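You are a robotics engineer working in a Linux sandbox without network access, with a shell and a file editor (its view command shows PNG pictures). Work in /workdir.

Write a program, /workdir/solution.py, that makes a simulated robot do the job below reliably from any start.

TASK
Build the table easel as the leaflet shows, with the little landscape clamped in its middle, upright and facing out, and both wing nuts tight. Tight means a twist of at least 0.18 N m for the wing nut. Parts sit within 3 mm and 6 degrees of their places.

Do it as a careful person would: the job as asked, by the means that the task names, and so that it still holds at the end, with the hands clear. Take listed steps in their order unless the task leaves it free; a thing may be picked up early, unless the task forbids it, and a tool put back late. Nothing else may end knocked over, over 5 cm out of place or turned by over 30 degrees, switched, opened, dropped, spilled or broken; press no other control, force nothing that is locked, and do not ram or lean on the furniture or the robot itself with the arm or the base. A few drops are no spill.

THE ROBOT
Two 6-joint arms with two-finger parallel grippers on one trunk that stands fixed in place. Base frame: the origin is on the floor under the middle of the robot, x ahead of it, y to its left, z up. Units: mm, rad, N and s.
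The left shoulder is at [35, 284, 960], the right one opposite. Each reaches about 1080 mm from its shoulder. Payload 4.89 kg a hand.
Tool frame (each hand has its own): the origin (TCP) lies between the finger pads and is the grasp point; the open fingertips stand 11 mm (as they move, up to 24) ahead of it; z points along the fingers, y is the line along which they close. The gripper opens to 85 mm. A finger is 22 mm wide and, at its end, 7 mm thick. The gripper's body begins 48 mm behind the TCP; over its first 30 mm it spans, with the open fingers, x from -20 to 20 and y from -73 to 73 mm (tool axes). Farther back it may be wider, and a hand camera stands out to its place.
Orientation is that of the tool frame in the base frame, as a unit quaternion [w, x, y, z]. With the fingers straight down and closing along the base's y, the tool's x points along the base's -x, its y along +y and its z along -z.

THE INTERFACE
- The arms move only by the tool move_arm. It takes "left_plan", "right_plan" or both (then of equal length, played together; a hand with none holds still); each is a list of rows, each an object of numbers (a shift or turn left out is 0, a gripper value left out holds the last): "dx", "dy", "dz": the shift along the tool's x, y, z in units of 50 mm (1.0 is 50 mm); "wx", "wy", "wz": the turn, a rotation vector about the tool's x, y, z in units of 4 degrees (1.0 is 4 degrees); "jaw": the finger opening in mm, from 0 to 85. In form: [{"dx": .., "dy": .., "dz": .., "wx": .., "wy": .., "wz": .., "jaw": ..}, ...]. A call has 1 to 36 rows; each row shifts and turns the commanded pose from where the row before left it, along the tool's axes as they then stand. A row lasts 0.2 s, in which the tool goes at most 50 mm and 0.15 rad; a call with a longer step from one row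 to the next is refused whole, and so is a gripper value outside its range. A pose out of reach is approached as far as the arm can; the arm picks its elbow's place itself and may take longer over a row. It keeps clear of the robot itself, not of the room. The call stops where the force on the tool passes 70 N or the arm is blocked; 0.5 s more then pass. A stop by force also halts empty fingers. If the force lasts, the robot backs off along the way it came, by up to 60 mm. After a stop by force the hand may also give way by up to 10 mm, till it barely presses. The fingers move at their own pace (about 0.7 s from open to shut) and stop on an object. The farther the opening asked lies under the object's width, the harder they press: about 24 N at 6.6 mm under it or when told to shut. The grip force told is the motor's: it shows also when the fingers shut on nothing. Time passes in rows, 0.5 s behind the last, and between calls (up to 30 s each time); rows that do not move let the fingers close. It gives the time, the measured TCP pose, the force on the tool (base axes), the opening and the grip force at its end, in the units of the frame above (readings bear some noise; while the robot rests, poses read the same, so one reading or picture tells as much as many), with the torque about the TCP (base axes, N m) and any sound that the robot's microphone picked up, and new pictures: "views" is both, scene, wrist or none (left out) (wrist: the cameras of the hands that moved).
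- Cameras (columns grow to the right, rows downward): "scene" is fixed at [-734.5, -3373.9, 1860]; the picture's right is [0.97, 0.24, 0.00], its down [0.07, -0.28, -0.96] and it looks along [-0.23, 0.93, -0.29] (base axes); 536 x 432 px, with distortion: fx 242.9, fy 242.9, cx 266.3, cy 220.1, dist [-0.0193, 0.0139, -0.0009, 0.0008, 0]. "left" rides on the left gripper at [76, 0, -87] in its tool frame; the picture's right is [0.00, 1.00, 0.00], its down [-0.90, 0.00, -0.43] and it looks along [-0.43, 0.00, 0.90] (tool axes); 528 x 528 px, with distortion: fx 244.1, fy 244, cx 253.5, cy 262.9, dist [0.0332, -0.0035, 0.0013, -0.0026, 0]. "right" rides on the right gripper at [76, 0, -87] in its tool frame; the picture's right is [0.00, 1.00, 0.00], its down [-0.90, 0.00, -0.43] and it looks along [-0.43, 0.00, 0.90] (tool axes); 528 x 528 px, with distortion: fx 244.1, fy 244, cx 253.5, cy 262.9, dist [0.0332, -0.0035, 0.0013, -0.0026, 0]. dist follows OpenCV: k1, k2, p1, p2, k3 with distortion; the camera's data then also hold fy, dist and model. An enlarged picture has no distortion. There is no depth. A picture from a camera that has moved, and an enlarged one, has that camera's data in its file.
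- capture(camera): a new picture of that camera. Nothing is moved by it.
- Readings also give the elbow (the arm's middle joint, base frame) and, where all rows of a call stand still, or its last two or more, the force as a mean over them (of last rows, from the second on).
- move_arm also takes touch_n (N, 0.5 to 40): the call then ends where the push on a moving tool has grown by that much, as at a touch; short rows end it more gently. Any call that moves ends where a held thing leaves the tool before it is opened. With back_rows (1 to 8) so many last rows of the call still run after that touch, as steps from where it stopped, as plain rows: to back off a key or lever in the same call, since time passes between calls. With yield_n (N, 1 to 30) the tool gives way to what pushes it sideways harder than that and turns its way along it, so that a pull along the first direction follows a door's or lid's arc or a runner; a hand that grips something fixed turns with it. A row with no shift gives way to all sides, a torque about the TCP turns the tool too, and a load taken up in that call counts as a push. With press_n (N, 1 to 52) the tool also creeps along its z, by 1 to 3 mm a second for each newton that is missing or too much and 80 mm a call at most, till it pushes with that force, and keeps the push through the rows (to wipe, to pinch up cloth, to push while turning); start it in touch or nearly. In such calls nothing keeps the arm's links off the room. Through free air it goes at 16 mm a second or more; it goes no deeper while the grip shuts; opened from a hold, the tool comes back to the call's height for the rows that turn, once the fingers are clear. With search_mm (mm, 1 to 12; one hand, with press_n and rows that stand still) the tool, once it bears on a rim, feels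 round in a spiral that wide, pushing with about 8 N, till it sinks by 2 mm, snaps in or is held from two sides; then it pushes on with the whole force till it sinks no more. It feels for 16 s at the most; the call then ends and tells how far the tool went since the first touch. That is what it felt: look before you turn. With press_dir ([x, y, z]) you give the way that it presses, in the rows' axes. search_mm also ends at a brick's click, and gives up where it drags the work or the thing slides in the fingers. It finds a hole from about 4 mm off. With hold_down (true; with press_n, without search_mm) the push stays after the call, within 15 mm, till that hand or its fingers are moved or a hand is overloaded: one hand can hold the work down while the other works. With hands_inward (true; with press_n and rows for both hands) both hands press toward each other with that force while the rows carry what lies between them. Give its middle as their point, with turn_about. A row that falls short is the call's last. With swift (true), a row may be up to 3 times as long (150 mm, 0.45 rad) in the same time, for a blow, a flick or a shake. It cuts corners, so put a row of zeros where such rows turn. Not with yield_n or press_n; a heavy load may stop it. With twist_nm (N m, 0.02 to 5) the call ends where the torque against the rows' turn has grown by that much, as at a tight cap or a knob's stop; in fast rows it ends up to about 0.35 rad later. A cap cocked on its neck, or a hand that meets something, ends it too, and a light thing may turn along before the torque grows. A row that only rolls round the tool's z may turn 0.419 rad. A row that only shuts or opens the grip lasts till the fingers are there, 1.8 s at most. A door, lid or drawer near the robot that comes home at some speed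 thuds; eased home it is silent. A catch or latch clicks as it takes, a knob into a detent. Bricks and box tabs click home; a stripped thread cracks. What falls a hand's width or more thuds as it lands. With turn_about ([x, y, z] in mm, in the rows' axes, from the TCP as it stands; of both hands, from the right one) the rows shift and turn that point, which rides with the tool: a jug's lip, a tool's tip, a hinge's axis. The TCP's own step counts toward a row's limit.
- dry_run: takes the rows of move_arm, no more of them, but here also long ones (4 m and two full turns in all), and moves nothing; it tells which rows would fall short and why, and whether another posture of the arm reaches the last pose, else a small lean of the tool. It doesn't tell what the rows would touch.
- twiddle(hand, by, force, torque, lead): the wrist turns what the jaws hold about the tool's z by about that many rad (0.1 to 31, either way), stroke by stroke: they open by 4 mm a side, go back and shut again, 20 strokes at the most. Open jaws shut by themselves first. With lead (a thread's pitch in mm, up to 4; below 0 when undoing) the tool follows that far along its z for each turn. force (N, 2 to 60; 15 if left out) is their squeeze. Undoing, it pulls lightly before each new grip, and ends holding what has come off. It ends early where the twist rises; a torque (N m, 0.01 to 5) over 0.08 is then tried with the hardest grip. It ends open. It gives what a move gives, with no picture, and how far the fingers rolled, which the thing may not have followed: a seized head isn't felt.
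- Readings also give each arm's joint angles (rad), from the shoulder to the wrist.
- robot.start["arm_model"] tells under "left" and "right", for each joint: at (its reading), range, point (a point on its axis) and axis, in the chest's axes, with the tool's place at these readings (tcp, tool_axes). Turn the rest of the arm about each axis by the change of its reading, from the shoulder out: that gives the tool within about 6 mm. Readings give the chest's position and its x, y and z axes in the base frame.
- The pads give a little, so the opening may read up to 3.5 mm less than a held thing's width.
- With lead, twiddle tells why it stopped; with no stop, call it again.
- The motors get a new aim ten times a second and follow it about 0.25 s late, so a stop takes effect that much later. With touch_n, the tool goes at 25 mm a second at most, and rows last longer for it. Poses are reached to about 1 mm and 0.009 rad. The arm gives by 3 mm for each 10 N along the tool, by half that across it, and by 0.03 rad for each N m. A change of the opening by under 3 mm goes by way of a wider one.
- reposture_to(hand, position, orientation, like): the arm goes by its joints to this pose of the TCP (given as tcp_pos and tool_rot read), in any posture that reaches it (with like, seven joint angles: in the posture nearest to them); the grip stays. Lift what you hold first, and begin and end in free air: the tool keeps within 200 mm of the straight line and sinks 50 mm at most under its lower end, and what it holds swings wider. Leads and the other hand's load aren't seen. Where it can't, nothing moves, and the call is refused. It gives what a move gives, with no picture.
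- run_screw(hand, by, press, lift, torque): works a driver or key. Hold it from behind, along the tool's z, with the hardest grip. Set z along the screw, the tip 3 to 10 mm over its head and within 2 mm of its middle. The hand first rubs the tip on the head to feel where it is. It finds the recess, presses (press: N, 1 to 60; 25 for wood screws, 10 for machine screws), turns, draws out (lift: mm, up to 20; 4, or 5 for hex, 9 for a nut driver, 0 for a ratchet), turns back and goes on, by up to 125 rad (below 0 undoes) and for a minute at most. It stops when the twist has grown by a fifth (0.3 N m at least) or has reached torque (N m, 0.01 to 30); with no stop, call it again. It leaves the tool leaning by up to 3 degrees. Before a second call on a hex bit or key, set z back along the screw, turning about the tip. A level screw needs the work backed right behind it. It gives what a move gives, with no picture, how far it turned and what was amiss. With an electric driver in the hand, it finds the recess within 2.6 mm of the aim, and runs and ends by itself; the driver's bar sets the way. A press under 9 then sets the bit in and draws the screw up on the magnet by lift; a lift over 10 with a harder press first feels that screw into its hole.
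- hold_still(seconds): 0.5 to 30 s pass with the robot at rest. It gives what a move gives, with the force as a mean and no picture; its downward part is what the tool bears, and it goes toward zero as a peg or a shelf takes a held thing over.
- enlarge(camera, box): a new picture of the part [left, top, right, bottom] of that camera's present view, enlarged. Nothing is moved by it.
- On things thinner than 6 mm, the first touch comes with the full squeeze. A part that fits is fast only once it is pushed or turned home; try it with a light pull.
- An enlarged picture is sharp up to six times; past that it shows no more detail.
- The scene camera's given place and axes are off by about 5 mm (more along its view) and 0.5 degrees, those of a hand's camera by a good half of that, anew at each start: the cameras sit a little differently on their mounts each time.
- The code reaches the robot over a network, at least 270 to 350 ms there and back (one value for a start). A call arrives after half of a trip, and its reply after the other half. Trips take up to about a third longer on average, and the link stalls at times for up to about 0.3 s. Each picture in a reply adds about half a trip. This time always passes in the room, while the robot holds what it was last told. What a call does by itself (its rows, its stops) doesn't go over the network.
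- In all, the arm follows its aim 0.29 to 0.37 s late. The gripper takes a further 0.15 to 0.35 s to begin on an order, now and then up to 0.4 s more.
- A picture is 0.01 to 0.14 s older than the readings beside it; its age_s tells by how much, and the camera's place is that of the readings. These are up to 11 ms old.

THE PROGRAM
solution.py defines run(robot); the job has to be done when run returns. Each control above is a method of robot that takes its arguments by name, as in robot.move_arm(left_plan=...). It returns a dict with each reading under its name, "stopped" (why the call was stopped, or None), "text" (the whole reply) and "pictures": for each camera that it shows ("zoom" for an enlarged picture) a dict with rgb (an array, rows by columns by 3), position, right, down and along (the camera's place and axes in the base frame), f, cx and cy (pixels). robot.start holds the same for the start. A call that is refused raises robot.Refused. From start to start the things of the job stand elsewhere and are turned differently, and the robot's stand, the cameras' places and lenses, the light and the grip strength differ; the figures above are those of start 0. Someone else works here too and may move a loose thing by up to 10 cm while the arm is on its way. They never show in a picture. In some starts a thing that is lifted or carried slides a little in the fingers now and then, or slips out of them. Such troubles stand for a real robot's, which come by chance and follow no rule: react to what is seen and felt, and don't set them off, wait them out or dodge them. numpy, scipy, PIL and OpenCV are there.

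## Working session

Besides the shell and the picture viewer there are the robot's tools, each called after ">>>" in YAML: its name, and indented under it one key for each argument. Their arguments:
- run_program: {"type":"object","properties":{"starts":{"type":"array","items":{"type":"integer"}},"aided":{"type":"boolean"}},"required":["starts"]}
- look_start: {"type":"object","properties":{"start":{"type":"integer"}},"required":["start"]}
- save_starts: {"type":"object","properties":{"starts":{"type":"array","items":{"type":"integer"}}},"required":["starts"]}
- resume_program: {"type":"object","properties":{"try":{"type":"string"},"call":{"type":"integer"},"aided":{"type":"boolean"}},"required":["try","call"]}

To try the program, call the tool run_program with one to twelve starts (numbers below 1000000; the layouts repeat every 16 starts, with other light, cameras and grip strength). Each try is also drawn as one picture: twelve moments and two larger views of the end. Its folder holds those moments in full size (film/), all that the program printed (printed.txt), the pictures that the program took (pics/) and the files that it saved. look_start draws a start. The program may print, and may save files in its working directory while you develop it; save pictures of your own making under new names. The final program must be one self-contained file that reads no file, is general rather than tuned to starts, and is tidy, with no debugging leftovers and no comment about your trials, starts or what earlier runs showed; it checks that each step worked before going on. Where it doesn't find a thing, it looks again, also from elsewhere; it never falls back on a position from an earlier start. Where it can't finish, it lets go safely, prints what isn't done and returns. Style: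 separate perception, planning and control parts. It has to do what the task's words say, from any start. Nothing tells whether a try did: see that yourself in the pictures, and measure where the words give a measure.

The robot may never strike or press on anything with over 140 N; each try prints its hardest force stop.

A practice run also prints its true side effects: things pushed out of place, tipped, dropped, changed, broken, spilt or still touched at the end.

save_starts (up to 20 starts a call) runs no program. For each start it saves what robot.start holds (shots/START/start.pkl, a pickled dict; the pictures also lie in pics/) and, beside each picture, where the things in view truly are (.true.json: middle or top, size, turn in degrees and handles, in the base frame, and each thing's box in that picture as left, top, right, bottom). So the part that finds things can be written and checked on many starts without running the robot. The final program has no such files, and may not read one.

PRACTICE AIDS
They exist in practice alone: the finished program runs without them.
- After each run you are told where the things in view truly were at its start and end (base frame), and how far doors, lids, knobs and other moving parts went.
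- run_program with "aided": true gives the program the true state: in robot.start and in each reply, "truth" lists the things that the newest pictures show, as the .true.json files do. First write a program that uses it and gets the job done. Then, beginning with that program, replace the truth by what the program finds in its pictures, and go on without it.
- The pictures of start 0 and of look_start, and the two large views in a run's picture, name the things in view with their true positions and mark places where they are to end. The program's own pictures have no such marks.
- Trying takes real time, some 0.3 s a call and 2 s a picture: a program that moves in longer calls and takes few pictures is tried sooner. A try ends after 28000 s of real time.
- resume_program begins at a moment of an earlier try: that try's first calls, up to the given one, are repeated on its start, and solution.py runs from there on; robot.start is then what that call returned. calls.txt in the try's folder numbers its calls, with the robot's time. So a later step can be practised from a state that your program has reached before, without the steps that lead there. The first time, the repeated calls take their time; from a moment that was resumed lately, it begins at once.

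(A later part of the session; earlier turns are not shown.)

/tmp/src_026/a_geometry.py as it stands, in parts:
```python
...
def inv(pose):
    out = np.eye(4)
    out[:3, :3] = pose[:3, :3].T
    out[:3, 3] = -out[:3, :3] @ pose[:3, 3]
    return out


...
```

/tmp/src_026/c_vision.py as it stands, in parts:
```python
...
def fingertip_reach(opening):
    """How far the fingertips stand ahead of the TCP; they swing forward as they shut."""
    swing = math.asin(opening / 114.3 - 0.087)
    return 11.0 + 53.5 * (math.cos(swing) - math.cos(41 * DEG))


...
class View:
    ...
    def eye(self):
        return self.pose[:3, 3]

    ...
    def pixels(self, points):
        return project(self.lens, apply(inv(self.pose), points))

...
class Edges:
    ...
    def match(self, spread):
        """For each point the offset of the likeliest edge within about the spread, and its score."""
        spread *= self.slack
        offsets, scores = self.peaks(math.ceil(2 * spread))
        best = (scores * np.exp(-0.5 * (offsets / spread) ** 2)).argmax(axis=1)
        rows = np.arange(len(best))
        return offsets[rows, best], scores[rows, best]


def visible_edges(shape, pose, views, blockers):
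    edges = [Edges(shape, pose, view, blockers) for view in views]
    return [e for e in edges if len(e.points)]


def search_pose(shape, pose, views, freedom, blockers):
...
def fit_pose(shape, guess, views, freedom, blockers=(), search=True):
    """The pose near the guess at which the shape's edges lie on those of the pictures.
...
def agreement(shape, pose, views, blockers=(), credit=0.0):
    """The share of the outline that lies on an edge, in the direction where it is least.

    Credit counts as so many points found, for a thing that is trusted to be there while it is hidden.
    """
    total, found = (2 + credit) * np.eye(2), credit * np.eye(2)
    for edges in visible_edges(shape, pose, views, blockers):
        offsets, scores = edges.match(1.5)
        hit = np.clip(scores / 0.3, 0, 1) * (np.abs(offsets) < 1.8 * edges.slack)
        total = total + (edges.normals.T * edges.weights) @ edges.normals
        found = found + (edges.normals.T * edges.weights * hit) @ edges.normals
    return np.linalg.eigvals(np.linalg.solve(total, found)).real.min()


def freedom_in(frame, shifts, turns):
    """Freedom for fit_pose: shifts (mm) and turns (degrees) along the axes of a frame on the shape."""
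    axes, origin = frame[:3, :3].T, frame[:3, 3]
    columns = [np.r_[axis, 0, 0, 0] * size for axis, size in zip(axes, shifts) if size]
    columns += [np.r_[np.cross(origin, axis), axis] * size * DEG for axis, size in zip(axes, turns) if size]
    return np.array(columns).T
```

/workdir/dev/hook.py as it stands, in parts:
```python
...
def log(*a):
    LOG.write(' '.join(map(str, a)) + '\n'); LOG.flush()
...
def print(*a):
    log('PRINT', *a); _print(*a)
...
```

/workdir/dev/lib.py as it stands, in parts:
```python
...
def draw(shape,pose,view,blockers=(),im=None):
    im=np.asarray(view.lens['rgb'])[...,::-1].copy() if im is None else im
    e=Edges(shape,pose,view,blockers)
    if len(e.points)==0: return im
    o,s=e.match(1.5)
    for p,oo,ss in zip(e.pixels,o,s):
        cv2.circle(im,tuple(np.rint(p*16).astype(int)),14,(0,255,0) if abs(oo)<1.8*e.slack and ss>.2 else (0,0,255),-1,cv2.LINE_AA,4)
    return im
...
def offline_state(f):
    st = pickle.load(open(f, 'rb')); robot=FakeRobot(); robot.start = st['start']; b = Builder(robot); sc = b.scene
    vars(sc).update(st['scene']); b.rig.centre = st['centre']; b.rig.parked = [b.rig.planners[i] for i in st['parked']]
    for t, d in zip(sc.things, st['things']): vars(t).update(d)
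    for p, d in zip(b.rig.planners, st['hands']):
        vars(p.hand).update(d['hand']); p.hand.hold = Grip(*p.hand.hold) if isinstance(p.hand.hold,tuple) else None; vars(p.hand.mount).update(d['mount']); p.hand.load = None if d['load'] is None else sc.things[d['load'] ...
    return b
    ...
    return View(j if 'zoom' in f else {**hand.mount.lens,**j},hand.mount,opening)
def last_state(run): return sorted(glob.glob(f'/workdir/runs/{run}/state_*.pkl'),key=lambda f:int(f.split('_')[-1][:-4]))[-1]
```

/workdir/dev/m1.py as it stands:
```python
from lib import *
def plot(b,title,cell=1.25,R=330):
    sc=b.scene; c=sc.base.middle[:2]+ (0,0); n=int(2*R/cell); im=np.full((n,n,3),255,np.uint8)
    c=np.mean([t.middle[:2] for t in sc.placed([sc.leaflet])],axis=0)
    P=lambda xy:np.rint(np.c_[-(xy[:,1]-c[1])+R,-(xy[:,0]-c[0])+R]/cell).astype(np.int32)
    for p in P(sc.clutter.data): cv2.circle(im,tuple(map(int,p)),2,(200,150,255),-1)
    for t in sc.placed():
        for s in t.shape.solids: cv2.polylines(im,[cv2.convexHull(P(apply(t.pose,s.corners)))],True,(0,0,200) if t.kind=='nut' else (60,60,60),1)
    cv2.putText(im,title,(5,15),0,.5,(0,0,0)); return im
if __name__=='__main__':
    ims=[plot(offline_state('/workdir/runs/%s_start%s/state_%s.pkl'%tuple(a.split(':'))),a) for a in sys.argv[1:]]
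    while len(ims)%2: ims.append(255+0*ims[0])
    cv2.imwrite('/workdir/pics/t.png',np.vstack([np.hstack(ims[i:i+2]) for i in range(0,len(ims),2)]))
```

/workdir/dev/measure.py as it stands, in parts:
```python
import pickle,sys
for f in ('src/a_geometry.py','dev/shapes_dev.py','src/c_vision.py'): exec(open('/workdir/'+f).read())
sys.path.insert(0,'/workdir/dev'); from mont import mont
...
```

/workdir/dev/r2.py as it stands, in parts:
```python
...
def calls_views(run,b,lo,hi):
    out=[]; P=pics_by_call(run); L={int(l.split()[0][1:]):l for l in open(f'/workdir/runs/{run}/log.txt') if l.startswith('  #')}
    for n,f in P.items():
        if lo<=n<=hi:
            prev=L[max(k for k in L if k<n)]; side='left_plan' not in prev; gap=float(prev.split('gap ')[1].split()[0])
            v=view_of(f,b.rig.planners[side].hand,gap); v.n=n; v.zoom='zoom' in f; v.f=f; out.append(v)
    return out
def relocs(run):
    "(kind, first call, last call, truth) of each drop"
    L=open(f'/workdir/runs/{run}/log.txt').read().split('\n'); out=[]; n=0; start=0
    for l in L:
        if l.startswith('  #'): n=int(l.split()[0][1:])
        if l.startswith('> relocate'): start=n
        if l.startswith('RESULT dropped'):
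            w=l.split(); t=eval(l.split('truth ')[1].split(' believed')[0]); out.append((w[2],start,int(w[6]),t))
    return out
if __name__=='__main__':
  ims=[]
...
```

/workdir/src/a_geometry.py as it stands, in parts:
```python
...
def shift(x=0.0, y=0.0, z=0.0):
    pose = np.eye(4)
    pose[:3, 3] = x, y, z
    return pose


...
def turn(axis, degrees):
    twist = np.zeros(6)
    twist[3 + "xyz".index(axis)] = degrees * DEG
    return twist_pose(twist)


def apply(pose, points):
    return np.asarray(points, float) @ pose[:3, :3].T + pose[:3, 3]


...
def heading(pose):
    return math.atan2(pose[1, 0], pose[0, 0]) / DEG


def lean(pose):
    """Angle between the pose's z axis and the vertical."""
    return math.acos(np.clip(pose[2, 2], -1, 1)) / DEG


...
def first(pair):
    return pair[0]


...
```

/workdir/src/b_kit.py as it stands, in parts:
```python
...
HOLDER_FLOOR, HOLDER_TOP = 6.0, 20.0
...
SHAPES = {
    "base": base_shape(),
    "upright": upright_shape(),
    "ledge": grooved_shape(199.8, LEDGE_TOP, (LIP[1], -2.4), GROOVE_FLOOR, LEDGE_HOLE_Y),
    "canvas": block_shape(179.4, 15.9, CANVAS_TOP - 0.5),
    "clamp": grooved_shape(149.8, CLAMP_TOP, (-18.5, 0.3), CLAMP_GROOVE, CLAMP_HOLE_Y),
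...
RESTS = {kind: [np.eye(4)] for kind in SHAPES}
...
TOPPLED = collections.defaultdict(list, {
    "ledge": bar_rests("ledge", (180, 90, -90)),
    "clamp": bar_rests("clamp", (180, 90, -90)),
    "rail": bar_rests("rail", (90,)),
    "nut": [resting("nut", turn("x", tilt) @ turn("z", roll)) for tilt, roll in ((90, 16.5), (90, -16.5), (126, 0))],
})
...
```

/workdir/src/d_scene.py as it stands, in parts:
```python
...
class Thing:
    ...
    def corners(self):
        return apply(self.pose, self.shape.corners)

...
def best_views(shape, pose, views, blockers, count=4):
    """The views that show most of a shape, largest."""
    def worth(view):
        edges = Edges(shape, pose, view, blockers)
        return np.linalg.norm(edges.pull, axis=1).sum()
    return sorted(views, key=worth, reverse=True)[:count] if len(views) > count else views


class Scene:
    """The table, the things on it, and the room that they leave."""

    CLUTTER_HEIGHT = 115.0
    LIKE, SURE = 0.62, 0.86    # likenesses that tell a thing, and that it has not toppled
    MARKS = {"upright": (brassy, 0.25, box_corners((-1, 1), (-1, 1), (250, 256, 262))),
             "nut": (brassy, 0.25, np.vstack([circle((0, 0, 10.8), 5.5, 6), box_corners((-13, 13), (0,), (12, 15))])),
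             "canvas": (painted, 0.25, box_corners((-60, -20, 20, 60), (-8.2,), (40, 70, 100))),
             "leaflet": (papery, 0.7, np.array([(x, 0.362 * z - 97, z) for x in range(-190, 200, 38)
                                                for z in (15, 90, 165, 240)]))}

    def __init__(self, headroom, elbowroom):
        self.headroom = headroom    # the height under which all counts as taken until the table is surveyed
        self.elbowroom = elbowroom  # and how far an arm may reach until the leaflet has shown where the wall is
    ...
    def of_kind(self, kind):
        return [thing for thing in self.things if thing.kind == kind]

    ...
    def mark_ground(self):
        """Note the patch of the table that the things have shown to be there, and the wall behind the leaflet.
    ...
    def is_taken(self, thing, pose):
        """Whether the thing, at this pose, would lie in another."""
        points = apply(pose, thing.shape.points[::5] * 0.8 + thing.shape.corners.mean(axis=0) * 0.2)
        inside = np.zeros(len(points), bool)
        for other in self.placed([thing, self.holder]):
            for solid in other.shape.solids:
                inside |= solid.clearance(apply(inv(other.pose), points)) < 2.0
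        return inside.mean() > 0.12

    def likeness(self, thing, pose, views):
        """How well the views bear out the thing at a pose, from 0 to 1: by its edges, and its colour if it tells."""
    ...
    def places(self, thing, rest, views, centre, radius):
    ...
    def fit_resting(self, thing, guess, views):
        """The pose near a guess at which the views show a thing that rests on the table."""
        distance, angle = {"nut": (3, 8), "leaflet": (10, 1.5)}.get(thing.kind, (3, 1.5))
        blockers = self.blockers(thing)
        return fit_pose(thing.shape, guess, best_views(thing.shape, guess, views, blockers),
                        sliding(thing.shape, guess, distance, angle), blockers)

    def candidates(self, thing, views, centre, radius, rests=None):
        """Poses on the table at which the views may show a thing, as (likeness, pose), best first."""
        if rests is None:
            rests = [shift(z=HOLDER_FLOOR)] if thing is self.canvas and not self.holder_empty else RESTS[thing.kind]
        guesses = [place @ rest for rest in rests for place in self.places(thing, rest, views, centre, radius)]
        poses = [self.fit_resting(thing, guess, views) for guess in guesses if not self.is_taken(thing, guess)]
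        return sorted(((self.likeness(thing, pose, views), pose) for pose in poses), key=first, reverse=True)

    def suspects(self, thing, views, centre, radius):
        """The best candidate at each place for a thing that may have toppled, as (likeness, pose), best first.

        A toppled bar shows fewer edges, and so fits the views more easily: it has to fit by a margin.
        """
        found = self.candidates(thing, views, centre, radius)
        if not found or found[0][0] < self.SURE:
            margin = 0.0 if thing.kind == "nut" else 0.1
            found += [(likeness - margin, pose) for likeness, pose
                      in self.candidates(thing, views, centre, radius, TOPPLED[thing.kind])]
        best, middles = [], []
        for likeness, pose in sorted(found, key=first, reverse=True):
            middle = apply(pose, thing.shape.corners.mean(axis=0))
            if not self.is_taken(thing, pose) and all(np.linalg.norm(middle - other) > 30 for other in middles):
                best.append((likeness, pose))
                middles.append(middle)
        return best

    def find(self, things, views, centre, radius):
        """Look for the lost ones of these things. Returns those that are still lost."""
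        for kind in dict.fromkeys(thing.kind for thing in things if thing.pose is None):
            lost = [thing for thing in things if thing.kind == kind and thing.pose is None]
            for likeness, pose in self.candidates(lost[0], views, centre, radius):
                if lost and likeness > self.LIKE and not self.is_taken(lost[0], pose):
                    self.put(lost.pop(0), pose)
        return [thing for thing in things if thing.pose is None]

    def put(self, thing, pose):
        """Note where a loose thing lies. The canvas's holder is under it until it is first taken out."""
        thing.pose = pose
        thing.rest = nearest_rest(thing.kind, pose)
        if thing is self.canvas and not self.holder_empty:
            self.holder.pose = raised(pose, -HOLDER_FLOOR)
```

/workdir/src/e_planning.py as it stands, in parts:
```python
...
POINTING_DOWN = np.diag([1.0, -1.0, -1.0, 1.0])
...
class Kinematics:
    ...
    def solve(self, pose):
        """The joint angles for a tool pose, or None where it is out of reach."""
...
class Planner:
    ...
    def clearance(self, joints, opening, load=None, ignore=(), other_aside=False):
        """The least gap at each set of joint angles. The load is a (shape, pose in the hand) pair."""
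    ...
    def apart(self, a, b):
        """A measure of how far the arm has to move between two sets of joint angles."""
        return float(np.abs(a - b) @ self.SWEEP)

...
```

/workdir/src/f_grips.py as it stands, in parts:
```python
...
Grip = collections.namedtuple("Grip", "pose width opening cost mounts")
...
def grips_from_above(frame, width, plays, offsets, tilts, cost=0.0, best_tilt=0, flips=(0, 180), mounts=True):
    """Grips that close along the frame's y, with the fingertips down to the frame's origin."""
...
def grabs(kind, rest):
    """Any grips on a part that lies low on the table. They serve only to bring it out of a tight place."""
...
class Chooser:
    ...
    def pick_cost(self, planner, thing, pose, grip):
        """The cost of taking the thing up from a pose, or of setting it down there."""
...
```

View /workdir/pics/t.png

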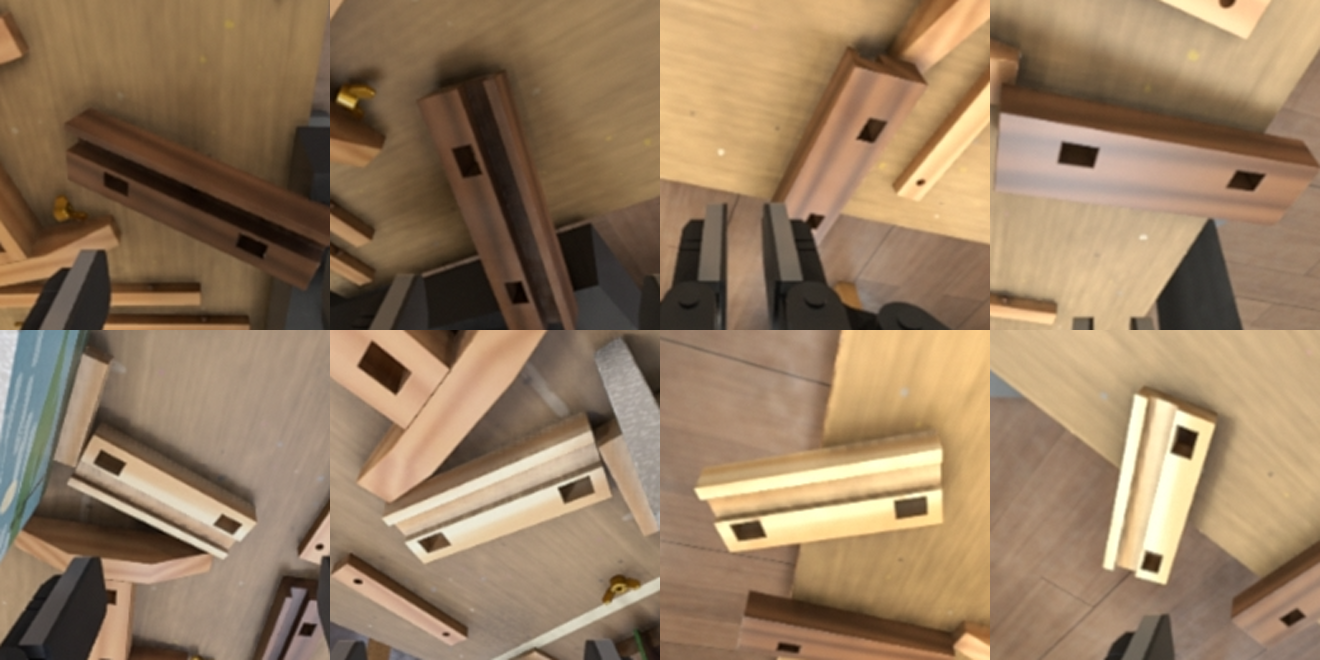

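```bash
cd /workdir && export OMP_NUM_THREADS=1 && grep -c RESULT runs/*/log.txt | grep -v ":0" | tr '\n' ' '; grep -h RESULT runs/025_start0/log.txt | head -3; python3 - <<'E'
def sub(f,a,b):
    s=open(f).read(); assert s.count(a)==1,(f,a,s.count(a)); open(f,'w').write(s.replace(a,b))
sub('src/c_vision.py','''        return offsets[rows, best], scores[rows, best]

''','''        return offsets[rows, best], scores[rows, best]

    def hits(self):
        """For each point, from 0 to 1, how surely it lies on an edge."""
        offsets, scores = self.match(1.5)
        return np.clip(scores / 0.3, 0, 1) * (np.abs(offsets) < 1.8 * self.slack)

''')
sub('src/c_vision.py','''        offsets, scores = edges.match(1.5)
        hit = np.clip(scores / 0.3, 0, 1) * (np.abs(offsets) < 1.8 * edges.slack)
        total = total + (edges.normals.T * edges.weights) @ edges.normals
        found = found + (edges.normals.T * edges.weights * hit) @ edges.normals
    return np.linalg.eigvals(np.linalg.solve(total, found)).real.min()
''','''        total = total + (edges.normals.T * edges.weights) @ edges.normals
        found = found + (edges.normals.T * edges.weights * edges.hits()) @ edges.normals
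    return np.linalg.eigvals(np.linalg.solve(total, found)).real.min()


def evidence(shape, pose, views, blockers=()):
    """The edge points that the views bear out, less those that they do not: this tells rival poses apart."""
    return sum(edges.weights @ (edges.hits() - 0.6) for edges in visible_edges(shape, pose, views, blockers))
''')
s=open('src/d_scene.py').read()
a=s.index('    def suspects('); b=s.index('    def find(self')
s=s[:a]+'''    def fit_fallen(self, thing, guess, views):
        """The pose near a rough guess at which the views show a long thing that may lean on another."""
        blockers = self.blockers(thing)
        views = best_views(thing.shape, guess, views, blockers)
        for loose in (1.0, 0.5):
            freedom = freedom_in(shift(*thing.shape.corners.mean(axis=0)), loose * self.FALLEN, loose * np.array((4, 4, 3)))
            guess = fit_pose(thing.shape, guess, views, freedom, blockers)
        return guess

    def suspects(self, thing, views, centre, radius):
        """The best pose at each place where the views may show a fallen thing, as (likeness, pose), best first."""
        shape, blockers = thing.shape, self.blockers(thing)
        found = self.candidates(thing, views, centre, radius, self.rests(thing) + TOPPLED[thing.kind])
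        if found and found[0][0] < self.SURE and thing.kind != "nut":
            poses = [self.fit_fallen(thing, pose, views) for _, pose in found[:6]]
            found += [(self.likeness(thing, pose, views) - 0.05, pose) for pose in poses]
        found = sorted((pair for pair in found if not self.is_taken(thing, pair[1])), key=first, reverse=True)
        best = []
        while found:
            middles = np.array([apply(pose, shape.corners.mean(axis=0)) for _, pose in found])
            here = np.linalg.norm(middles - middles[0], axis=1) < 30
            rivals = [pair for pair in itertools.compress(found, here) if pair[0] > found[0][0] - 0.15]
            views_here = best_views(shape, found[0][1], views, blockers)
            best.append(max(rivals, key=lambda pair: evidence(shape, pair[1], views_here, blockers)))
            found = list(itertools.compress(found, ~here))
        return best

'''+s[b:]
s=s.replace('''    def candidates(self, thing, views, centre, radius, rests=None):
        """Poses on the table at which the views may show a thing, as (likeness, pose), best first."""
        if rests is None:
            rests = [shift(z=HOLDER_FLOOR)] if thing is self.canvas and not self.holder_empty else RESTS[thing.kind]
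        guesses = [place @ rest for rest in rests for place in self.places(thing, rest, views, centre, radius)]
''','''    def rests(self, thing):
        """How a thing may rest unless it has toppled."""
        return [shift(z=HOLDER_FLOOR)] if thing is self.canvas and not self.holder_empty else RESTS[thing.kind]

    def candidates(self, thing, views, centre, radius, rests=None):
        """Poses on the table at which the views may show a thing, as (likeness, pose), best first."""
        guesses = [place @ rest for rest in rests or self.rests(thing)
                   for place in self.places(thing, rest, views, centre, radius)]
''').replace("    LIKE, SURE = 0.62, 0.86    # likenesses that tell a thing, and that it has not toppled\n","    LIKE, SURE = 0.62, 0.8    # likenesses that tell a thing, and that it lies flat\n    FALLEN = np.array((10, 4, 5))\n")
open('src/d_scene.py','w').write(s)
E
cat > dev/r3.py <<'E'
from r2 import *
def events():
    for f in sorted(glob.glob('/workdir/runs/0[23]*/log.txt')):
        run=f.split('/')[3]; txt=open(f).read()
        if 'RESULT dropped' in txt:
            for kind,lo,hi,t in relocs(run): yield run,kind,lo,hi,t
        elif 'RESULT' in txt:
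            for l in txt.split('\n'):
                w=l.split()
                if l.startswith('RESULT') and 'call' in w and '{' in l:
                    t=eval(l[l.index('{'):]); yield run,w[1],int(w[4])-4,int(w[4]),t
if __name__=='__main__':
  E=[e for e in events() if e[1] in sys.argv[1].split(',')]
  for run,kind,lo,hi,t in E[int(sys.argv[2])::int(sys.argv[3])]:
    b=offline_state(f'/workdir/runs/{run}/state_{hi}.pkl'); sc=b.scene; c=np.array(t['centre'])
    th=min(sc.of_kind(kind),key=lambda x:0 if x.pose is None else np.linalg.norm(x.middle-c)); th.pose=None
    V=calls_views(run,b,lo,hi); W=[v for v in V if not v.zoom][:2]; Z=[v for v in V if v.zoom][:2]; t0=time.time()
    def show(S): return [('%.2f'%l,round(np.linalg.norm((lambda q:(q.min(0)+q.max(0))/2)(apply(p,th.shape.corners))-c)),round(lean(p))) for l,p in S[:2]]
    print(run[1:3]+run[9:],hi,kind,'tilt',t['tilt'],'z',c[2],show(sc.suspects(th,W,np.r_[c[:2]+20,sc.table],240)),'| close',Z and show(sc.suspects(th,Z,np.r_[c[:2]+3,sc.table],48 if kind=='nut' else 140)),'%.0fs'%(time.time()-t0),flush=True)
E
(python3 dev/r3.py ledge,clamp,rail 0 2 > /tmp/a.out 2>&1 &  python3 dev/r3.py ledge,clamp,rail 1 2 > /tmp/b.out 2>&1; wait); sort -k3,3 /tmp/a.out /tmp/b.out | sed "s/'//g"
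```

```text
runs/021_start1/log.txt:28 runs/021_start5/log.txt:7 runs/021_start8/log.txt:12 runs/025_start0/log.txt:15 runs/025_start15/log.txt:15 runs/025_start4/log.txt:15 runs/025_start8/log.txt:15 runs/032_start0/log.txt:14 runs/032_start14/log.txt:9 runs/032_start2/log.txt:15 runs/032_start7/log.txt:11 RESULT no pick nut
RESULT nut 200 call 42 from [654.4 -20.  920.1] {'centre': [692.0, -85.0, 727.0], 'size': [39.0, 15.0, 19.0], 'yaw': 96.0, 'tilt': 90, 'foot_top_z': [715.0, 740.0]}
RESULT rail 100 call 56 from [ 743.3 -262.3  819.1] {'centre': [748.0, -259.0, 727.0], 'size': [150.0, 24.0, 14.0], 'yaw': -20.0, 'tilt': 0, 'foot_top_z': [720.0, 734.0]}
250 119 clamp tilt 0 z 732.0 [(0.96, 1, 0), (0.42, 196, 90)] | close [] 18s
250 132 clamp tilt 0 z 732.0 [(0.92, 1, 0), (0.48, 109, 0)] | close [] 16s
250 99 clamp tilt 0 z 732.0 [(0.87, 1, 0), (0.49, 108, 0)] | close [] 21s
2515 147 clamp tilt 0 z 732.0 [(0.94, 1, 0), (0.38, 211, 90)] | close [] 10s
254 128 clamp tilt 0 z 732.0 [(0.89, 1, 0), (0.56, 248, 90)] | close [] 21s
254 142 clamp tilt 0 z 732.0 [(0.93, 2, 0), (0.54, 112, 0)] | close [] 23s
254 156 clamp tilt 0 z 732.0 [(0.95, 2, 0), (0.50, 259, 180)] | close [] 20s
258 156 clamp tilt 0 z 732.0 [(0.90, 1, 0), (0.54, 119, 90)] | close [] 24s
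258 170 clamp tilt 0 z 732.0 [(0.96, 0, 0), (0.41, 131, 0)] | close [] 25s
258 184 clamp tilt 0 z 732.0 [(0.93, 0, 0), (0.45, 134, 0)] | close [] 23s
320 160 clamp tilt 180 z 732.0 [(0.94, 2, 180), (0.49, 225, 0)] | close [] 17s
3214 172 clamp tilt 0 z 732.0 [(0.84, 1, 0), (0.46, 135, 0)] | close [] 22s
322 203 clamp tilt 0 z 732.0 [(0.82, 1, 0), (0.49, 120, 0)] | close [] 25s
327 184 clamp tilt 180 z 732.0 [(0.96, 2, 180), (0.46, 166, 180)] | close [] 21s
250 148 ledge tilt 0 z 735.0 [(0.96, 2, 0), (0.46, 111, 180)] | close [] 17s
250 162 ledge tilt 180 z 735.0 [(0.91, 1, 180), (0.50, 111, 180)] | close [] 16s
2515 167 ledge tilt 0 z 735.0 [(0.88, 1, 0), (0.50, 56, 0)] | close [] 21s
2515 181 ledge tilt 0 z 735.0 [(0.84, 2, 0), (0.49, 57, 0)] | close [] 15s
254 170 ledge tilt 180 z 735.0 [(0.97, 2, 180), (0.45, 145, 90)] | close [] 21s
258 199 ledge tilt 0 z 735.0 [(0.88, 1, 0), (0.43, 145, 180)] | close [] 20s
258 214 ledge tilt 180 z 735.0 [(0.97, 1, 180), (0.43, 108, 180)] | close [] 19s
320 53 ledge tilt 180 z 735.0 [(0.86, 2, 180), (0.40, 111, 180)] | close [(0.66, 2, 180), (0.37, 144, 179)] 44s
320 99 ledge tilt 180 z 735.0 [(0.95, 2, 180), (0.53, 111, 180)] | close [(0.97, 1, 180), (0.23, 106, 180)] 33s
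3214 117 ledge tilt 0 z 735.0 [(0.28, 159, 177), (0.27, 28, 7)] | close [(0.33, 126, 90), (0.23, 179, 91)] 52s
322 157 ledge tilt 0 z 735.0 [(0.83, 1, 0), (0.42, 60, 180)] | close [] 14s
322 171 ledge tilt 0 z 735.0 [(0.89, 1, 0), (0.52, 34, 0)] | close [] 16s
327 120 ledge tilt 174 z 743.0 [(0.90, 1, 174), (0.32, 58, 98)] | close [(0.93, 1, 174), (0.31, 136, 87)] 52s
250 56 rail tilt 0 z 727.0 [(0.93, 2, 0), (0.60, 229, 0)] | close [] 7s
250 70 rail tilt 0 z 727.0 [(0.94, 1, 0), (0.57, 232, 0)] | close [] 8s
250 84 rail tilt 0 z 727.0 [(0.94, 2, 0), (0.51, 235, 0)] | close [] 5s
2515 104 rail tilt 0 z 727.0 [(0.89, 2, 0), (0.48, 149, 90)] | close [] 5s
2515 118 rail tilt 0 z 727.0 [(0.89, 1, 0), (0.50, 149, 90)] | close [] 5s
2515 133 rail tilt 0 z 727.0 [(0.92, 1, 0), (0.42, 143, 90)] | close [] 4s
254 114 rail tilt 180 z 727.0 [(0.90, 2, 0), (0.47, 171, 0)] | close [] 5s
258 106 rail tilt 0 z 727.0 [(0.87, 1, 0), (0.52, 141, 0)] | close [] 5s
258 127 rail tilt 0 z 727.0 [(0.86, 1, 0), (0.56, 143, 0)] | close [] 5s
258 142 rail tilt 0 z 727.0 [(0.90, 0, 0), (0.41, 202, 90)] | close [] 6s
```

```bash
cd /workdir && export OMP_NUM_THREADS=1 && cat > dev/r4.py <<'E'
from r2 import *
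run='032_start14'; kind,lo,hi,t=next(r for r in relocs(run) if r[2]==117)
b=offline_state(f'/workdir/runs/{run}/state_117.pkl'); sc=b.scene; th=sc.of_kind(kind)[0]
V=[v for v in calls_views(run,b,lo,hi) if not v.zoom]
ims=[]
for y in (-10,170):
    p=sc.fit_resting(th,shift(264,-517,720)@turn('z',y),V[:2]); print(y,sc.likeness(th,p,V[:2]),sc.likeness(th,p,V),p[:3,3])
    if y==-10: ims=[draw(th.shape,p,v,sc.blockers(th)) for v in V[:2]]
print([(np.round(p[:2,3]),heading(p)) for p in sc.places(th,np.eye(4),V[:2],np.r_[284,-497,720.],240)[:7]])
print([(np.round(p[:2,3]),heading(p)) for p in sc.places(th,np.eye(4),V,np.r_[284,-497,720.],240)[:7]])
cv2.imwrite('/workdir/pics/t.png',np.hstack(ims))
E
python3 dev/r4.py & python3 dev/r3.py nut,canvas,upright 0 1 | sed "s/'//g"; wait
```

```text
-10 0.32827568090895043 0.2945592272137567 [ 261.23 -511.4   720.  ]
170 0.31212420237642047 0.3155223083499228 [ 262.92 -519.17  720.  ]
[(array([ 434., -512.]), 102.5), (array([ 426., -480.]), -85.00000000000001), (array([ 256., -492.]), -30.00000000000003), (array([ 206., -390.]), 85.0), (array([ 239., -540.]), 175.0), (array([ 279., -300.]), 0.0), (array([ 284., -374.]), 0.0)]
[(array([ 432., -510.]), 102.5), (array([ 409., -420.]), 102.5), (array([ 476., -644.]), 82.5), (array([ 284., -340.]), 0.0), (array([ 426., -597.]), 22.500000000000004), (array([ 206., -412.]), 85.0), (array([ 264., -517.]), 162.5)]
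250 42 nut tilt 90 z 727.0 [(0.76, 2, 90), (0.31, 224, 90)] | close [] 5s
250 177 canvas tilt 0 z 785.0 [(0.65, 2, 0), (0.28, 130, 4)] | close [] 12s
250 191 canvas tilt 0 z 785.0 [(0.76, 2, 0), (0.21, 115, 0)] | close [] 13s
250 205 canvas tilt 0 z 785.0 [(0.94, 1, 0), (0.28, 67, 0)] | close [] 9s
250 225 canvas tilt 0 z 785.0 [(0.74, 1, 0), (0.29, 86, 0)] | close [] 10s
2515 44 nut tilt 0 z 729.0 [(0.41, 1, 0)] | close [] 5s
2515 60 nut tilt 0 z 729.0 [(0.80, 1, 0), (0.73, 39, 90)] | close [] 9s
2515 75 nut tilt 0 z 729.0 [(0.83, 39, 90), (0.83, 1, 0)] | close [] 7s
2515 90 nut tilt 125 z 727.0 [(0.81, 46, 90), (0.73, 2, 126)] | close [] 8s
2515 196 canvas tilt 0 z 785.0 [(0.91, 1, 0), (0.16, 43, 0)] | close [] 10s
2515 216 canvas tilt 0 z 785.0 [(0.95, 1, 0), (0.37, 43, 0)] | close [] 10s
2515 236 canvas tilt 0 z 785.0 [(0.95, 1, 0), (0.34, 41, 0)] | close [] 7s
2515 250 canvas tilt 0 z 785.0 [(0.68, 0, 0), (0.20, 84, 0)] | close [] 12s
254 44 nut tilt 0 z 729.0 [(0.79, 1, 0), (0.68, 234, 90)] | close [] 10s
254 58 nut tilt 0 z 729.0 [(0.76, 1, 0), (0.62, 234, 90)] | close [] 10s
254 72 nut tilt 0 z 729.0 [(0.76, 1, 0), (0.64, 235, 90)] | close [] 9s
254 86 nut tilt 0 z 729.0 [(0.81, 1, 0), (0.43, 247, 126)] | close [] 12s
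254 100 nut tilt 125 z 727.0 [(0.79, 1, 126), (0.49, 188, 90)] | close [] 14s
254 186 canvas tilt 0 z 785.0 [(0.64, 1, 1), (0.32, 160, 1)] | close [] 11s
254 200 canvas tilt 0 z 785.0 [(0.94, 2, 0), (0.34, 48, 0)] | close [] 10s
254 214 canvas tilt 0 z 785.0 [(0.94, 2, 0), (0.29, 79, 0)] | close [] 10s
254 228 canvas tilt 0 z 785.0 [(0.97, 1, 0), (0.46, 53, 0)] | close [] 13s
258 46 nut tilt 0 z 729.0 [(0.82, 1, 0)] | close [] 5s
258 62 nut tilt 0 z 729.0 [(0.81, 0, 0), (0.06, 260, 126)] | close [] 6s
258 78 nut tilt 90 z 727.0 [(0.83, 3, 90)] | close [] 5s
258 92 nut tilt 90 z 727.0 [(0.86, 3, 90), (0.48, 88, 90)] | close [] 7s
258 235 canvas tilt 0 z 785.0 [(0.64, 2, 2), (0.26, 73, 0)] | close [] 12s
258 255 canvas tilt 0 z 785.0 [(0.76, 3, 2), (0.26, 123, 0)] | close [] 10s
258 270 canvas tilt 76 z 743.0 [(0.24, 128, 6), (0.26, 85, 2)] | close [] 13s
320 145 nut tilt 90 z 727.0 [] | close [(0.83, 1, 90)] 2s
3214 45 nut tilt 0 z 729.0 [(0.71, 0, 0)] | close [(0.70, 0, 0)] 8s
3214 63 nut tilt 90 z 727.0 [(0.69, 4, 90)] | close [(0.78, 3, 90)] 6s
3214 159 nut tilt 90 z 727.0 [(0.22, 175, 90)] | close [] 1s
322 44 nut tilt 125 z 727.0 [(0.74, 2, 126), (0.48, 61, 90)] | close [(0.86, 2, 126)] 28s
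322 92 nut tilt 90 z 727.0 [(0.74, 5, 90)] | close [(0.86, 5, 90)] 8s
322 125 nut tilt 90 z 727.0 [(0.61, 3, 90), (0.20, 183, 90)] | close [(0.89, 4, 90)] 10s
322 189 nut tilt 0 z 729.0 [(0.67, 1, 0)] | close [(0.88, 1, 0)] 8s
327 67 nut tilt 90 z 727.0 [(0.70, 3, 90)] | close [(0.31, 2, 126)] 4s
327 138 nut tilt 90 z 727.0 [(0.72, 1, 90)] | close [(0.68, 1, 90)] 7s
```

View /workdir/pics/t.png

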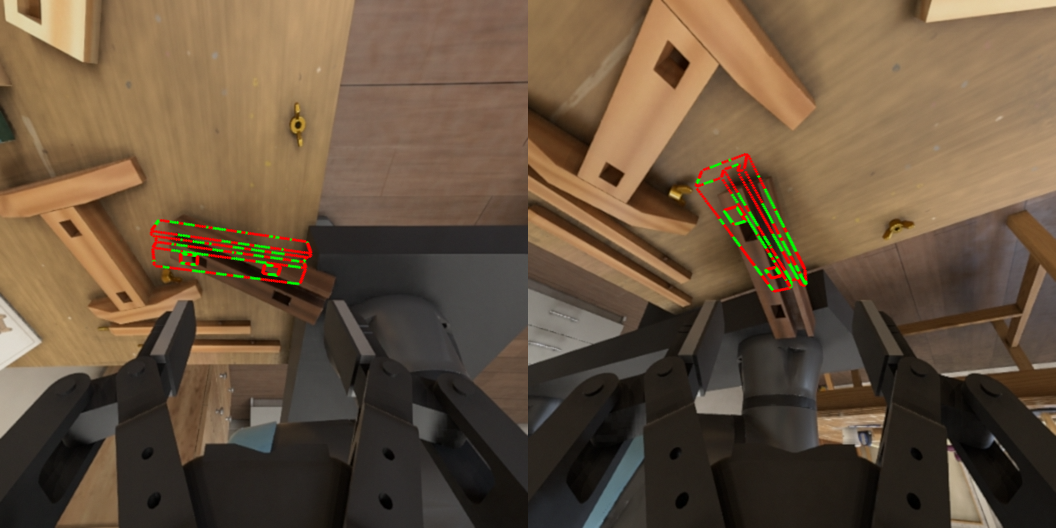

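```bash
cd /workdir && export OMP_NUM_THREADS=1 && cat > dev/r5.py <<'E'
from r3 import *
ims=[]
for run,kind,lo,hi,t in events():
    if (run,hi) not in [('025_start15',75),('025_start15',44),('025_start4',44),('032_start0',145),('032_start7',67)]: continue
    b=offline_state(f'/workdir/runs/{run}/state_{hi}.pkl'); sc=b.scene; c=np.array(t['centre'])
    th=min(sc.of_kind(kind),key=lambda x:0 if x.pose is None else np.linalg.norm(x.middle-c)); th.pose=None
    V=calls_views(run,b,lo,hi); W=[v for v in V if not v.zoom][:2]; Z=[v for v in V if v.zoom][:2]
    S=sc.suspects(th,W,np.r_[c[:2]+20,sc.table],240); print(run,hi,c,[(round(l,2),p[:3,3]) for l,p in S],[x.middle for x in sc.of_kind('nut') if x.pose is not None])
    print('   places',[np.round(p[:2,3]-c[:2]) for p in sc.places(th,np.eye(4),W,np.r_[c[:2]+20,sc.table],240)])
    f=[p for l,p in S if np.linalg.norm(p[:3,3]-c)>25 and l>.6]; at=f[0][:3,3] if f else c; row=[]
    for v in W+Z+[None]*(2-len(Z)):
        if v is None: row.append(np.zeros((240,240,3),np.uint8)); continue
        r=130 if v.zoom else 40; px=v.pixels(np.array([at]))[0]; im=np.pad(np.asarray(v.lens['rgb'])[...,::-1],((r,r),(r,r),(0,0))); x,y=map(int,np.clip(px,0,520)+r)
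        row.append(cv2.resize(im[y-r:y+r,x-r:x+r],(240,240),interpolation=cv2.INTER_CUBIC))
    ims.append(np.hstack(row))
cv2.imwrite('/workdir/pics/t.png',np.vstack(ims))
E
python3 dev/r5.py
```

```text
025_start15 44 [ 395. -515.  729.] [(np.float64(0.41), array([ 394.58, -514.09,  719.66]))] [array([ 427.93, -837.48,  729.36])]
   places [array([0., 5.])]
025_start15 75 [ 394. -515.  729.] [(np.float64(0.83), array([ 383.5 , -563.12,  727.08])), (np.float64(0.83), array([ 394.84, -514.24,  719.66]))] []
   places [array([2., 0.]), array([ -5., -42.]), array([140., 170.]), array([125., 238.]), array([125., 248.]), array([135., 248.])]
025_start4 44 [ 664. -277.  729.] [(np.float64(0.79), array([ 663.25, -277.92,  718.98])), (np.float64(0.68), array([ 875.82, -377.88,  726.4 ])), (np.float64(0.53), array([ 830.05, -352.64,  731.38]))] [array([910.81, -12.81, 728.68])]
   places [array([172., -72.]), array([ 212., -112.]), array([-2.,  2.])]
032_start0 145 [560.  19. 727.] [] [array([ 901.26, -197.22,  728.85])]
   places [array([-2.,  2.]), array([ 68., 172.])]
032_start7 67 [667.   8. 727.] [(np.float64(0.7), array([674.88,  12.49, 726.69]))] [array([ 775.3 , -228.48,  728.97])]
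   places [array([-2.,  0.]), array([-28., 205.])]
```

View /workdir/pics/t.png

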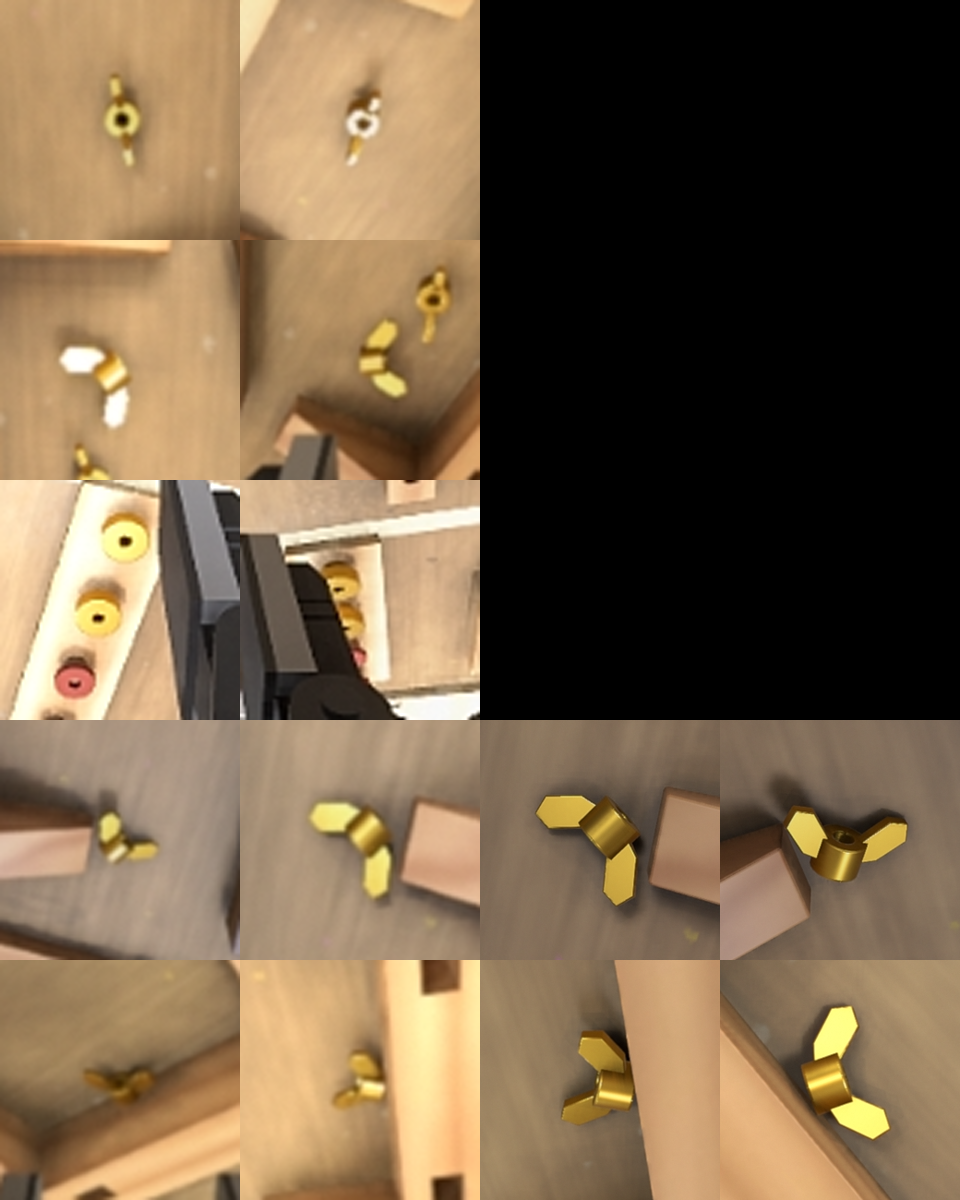

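```bash
cd /workdir && export OMP_NUM_THREADS=1 && python3 - <<'E'
def sub(f,a,b):
    s=open(f).read(); assert s.count(a)==1,(f,a,s.count(a)); open(f,'w').write(s.replace(a,b))
sub('src/d_scene.py','return inside.mean() > 0.12','return inside.mean() > (0.4 if thing.kind == "nut" else 0.12)')
E
cat > dev/p5.py <<'E'
from m1 import *
def tips(rest,drag):
    "closed fingertips pressing on points of the nut"
    out=[]; top=apply(rest,SHAPES['nut'].corners)
    pts=[apply(rest,p) for p in ((0,0,5.5),(13,0,12),(-13,0,12))]
    for p,yaw,tilt,roll in itertools.product(pts,range(0,360,30),(15,30,45,58),(0,180)):
        z=top[np.linalg.norm(top[:,:2]-p[:2],axis=1)<8,2].max()
        pose=shift(p[0],p[1],z)@turn('z',yaw)@POINTING_DOWN@turn('y',tilt)@shift(-9,0,-fingertip_reach(0))@turn('z',roll)
        out.append(Grip(inv(rest)@pose,0,0,tilt/30,False))
    return out
def rich(rest):
    grips=[]
    for yaw in range(0,180,15):
        lying=turn('z',yaw)@rest; c=apply(lying,SHAPES['nut'].corners); mid=(c.min(0)+c.max(0))/2
        grips+=grips_from_above(inv(lying)@shift(mid[0],mid[1],1.0),np.ptp(c[:,1]),(7,),(0,-7,7),(0,-15,15,-30,30,-45,45,-58,58),5.0,mounts=False)
    return grips
rng=np.random.default_rng(int(sys.argv[1])); marks=[]
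for run in sys.argv[2:]:
    fs=sorted(glob.glob(f'/workdir/runs/{run}/state_*.pkl'),key=lambda f:int(f.split('_')[-1][:-4])); b=offline_state(fs[-2]); sc=b.scene; ch=b.chooser
    if sc.wall is None:
        s0=offline_state(fs[0]).scene; s0.mark_ground(); sc.wall=s0.wall
    th=next(t for t in sc.of_kind('nut') if t.seat is None); base=sc.base
    for k in range(16):
        while 1:
            rest=(RESTS['nut']*2+TOPPLED['nut'])[rng.integers(5)]
            pose=base.pose@shift(*rng.uniform(-130,130,2))@turn('z',rng.uniform(0,360))@rest
            g=min(s.clearance(apply(inv(base.pose)@pose,th.shape.corners)).min() for s in base.shape.solids)
            if 0.3<g<3: break
        sc.put(th,pose); t0=time.time()
        ok=lambda G:any(ch.pick_cost(p,th,pose,g)<1e9 for g in G for p in ch.planners[::-1])
        r=(ok(grabs('nut',rest)),ok(rich(rest)),ok(tips(rest,0)))
        print(run[9:],np.rint(apply(inv(base.pose),th.middle)[:2]),round(lean(rest)),*map(int,r),flush=True)
E
(python3 dev/p5.py 0 031_start1 026_start7 > /tmp/a.out 2>&1 &  python3 dev/p5.py 1 031_start11 024_start14 > /tmp/b.out 2>&1; wait); cat /tmp/a.out /tmp/b.out | awk '{a+=$(NF-2);b+=$(NF-1);c+=$NF; d+=($NF+$(NF-1)>0); n++; if ($(NF-1)==0) print} END{print n,a,b,c,d}'
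```

```text
1 [ 29. -30.] 0 0 0 0
1 [-48. -27.] 126 0 0 0
1 [-71.  70.] 90 0 0 1
1 [ 54. -41.] 90 0 0 1
1 [ 12. -34.] 0 0 0 1
7 [-43.  30.] 0 0 0 0
7 [ 39. -34.] 0 0 0 1
7 [-62.  72.] 90 0 0 0
7 [ 64. -57.] 90 0 0 1
7 [ 61. -66.] 126 0 0 1
11 [ 8. 29.] 0 0 0 1
11 [-49.  39.] 90 0 0 1
14 [-68.  53.] 0 0 0 0
14 [ -93. -112.] 126 0 0 1
14 [18. 37.] 126 0 0 0
14 [-47.  32.] 0 0 0 1
14 [58. 49.] 0 0 0 1
14 [-61.  38.] 90 0 0 0
14 [-53.  34.] 0 0 0 1
14 [-61. -39.] 126 0 0 1
14 [-25. -39.] 0 0 0 1
64 31 43 56 57
```

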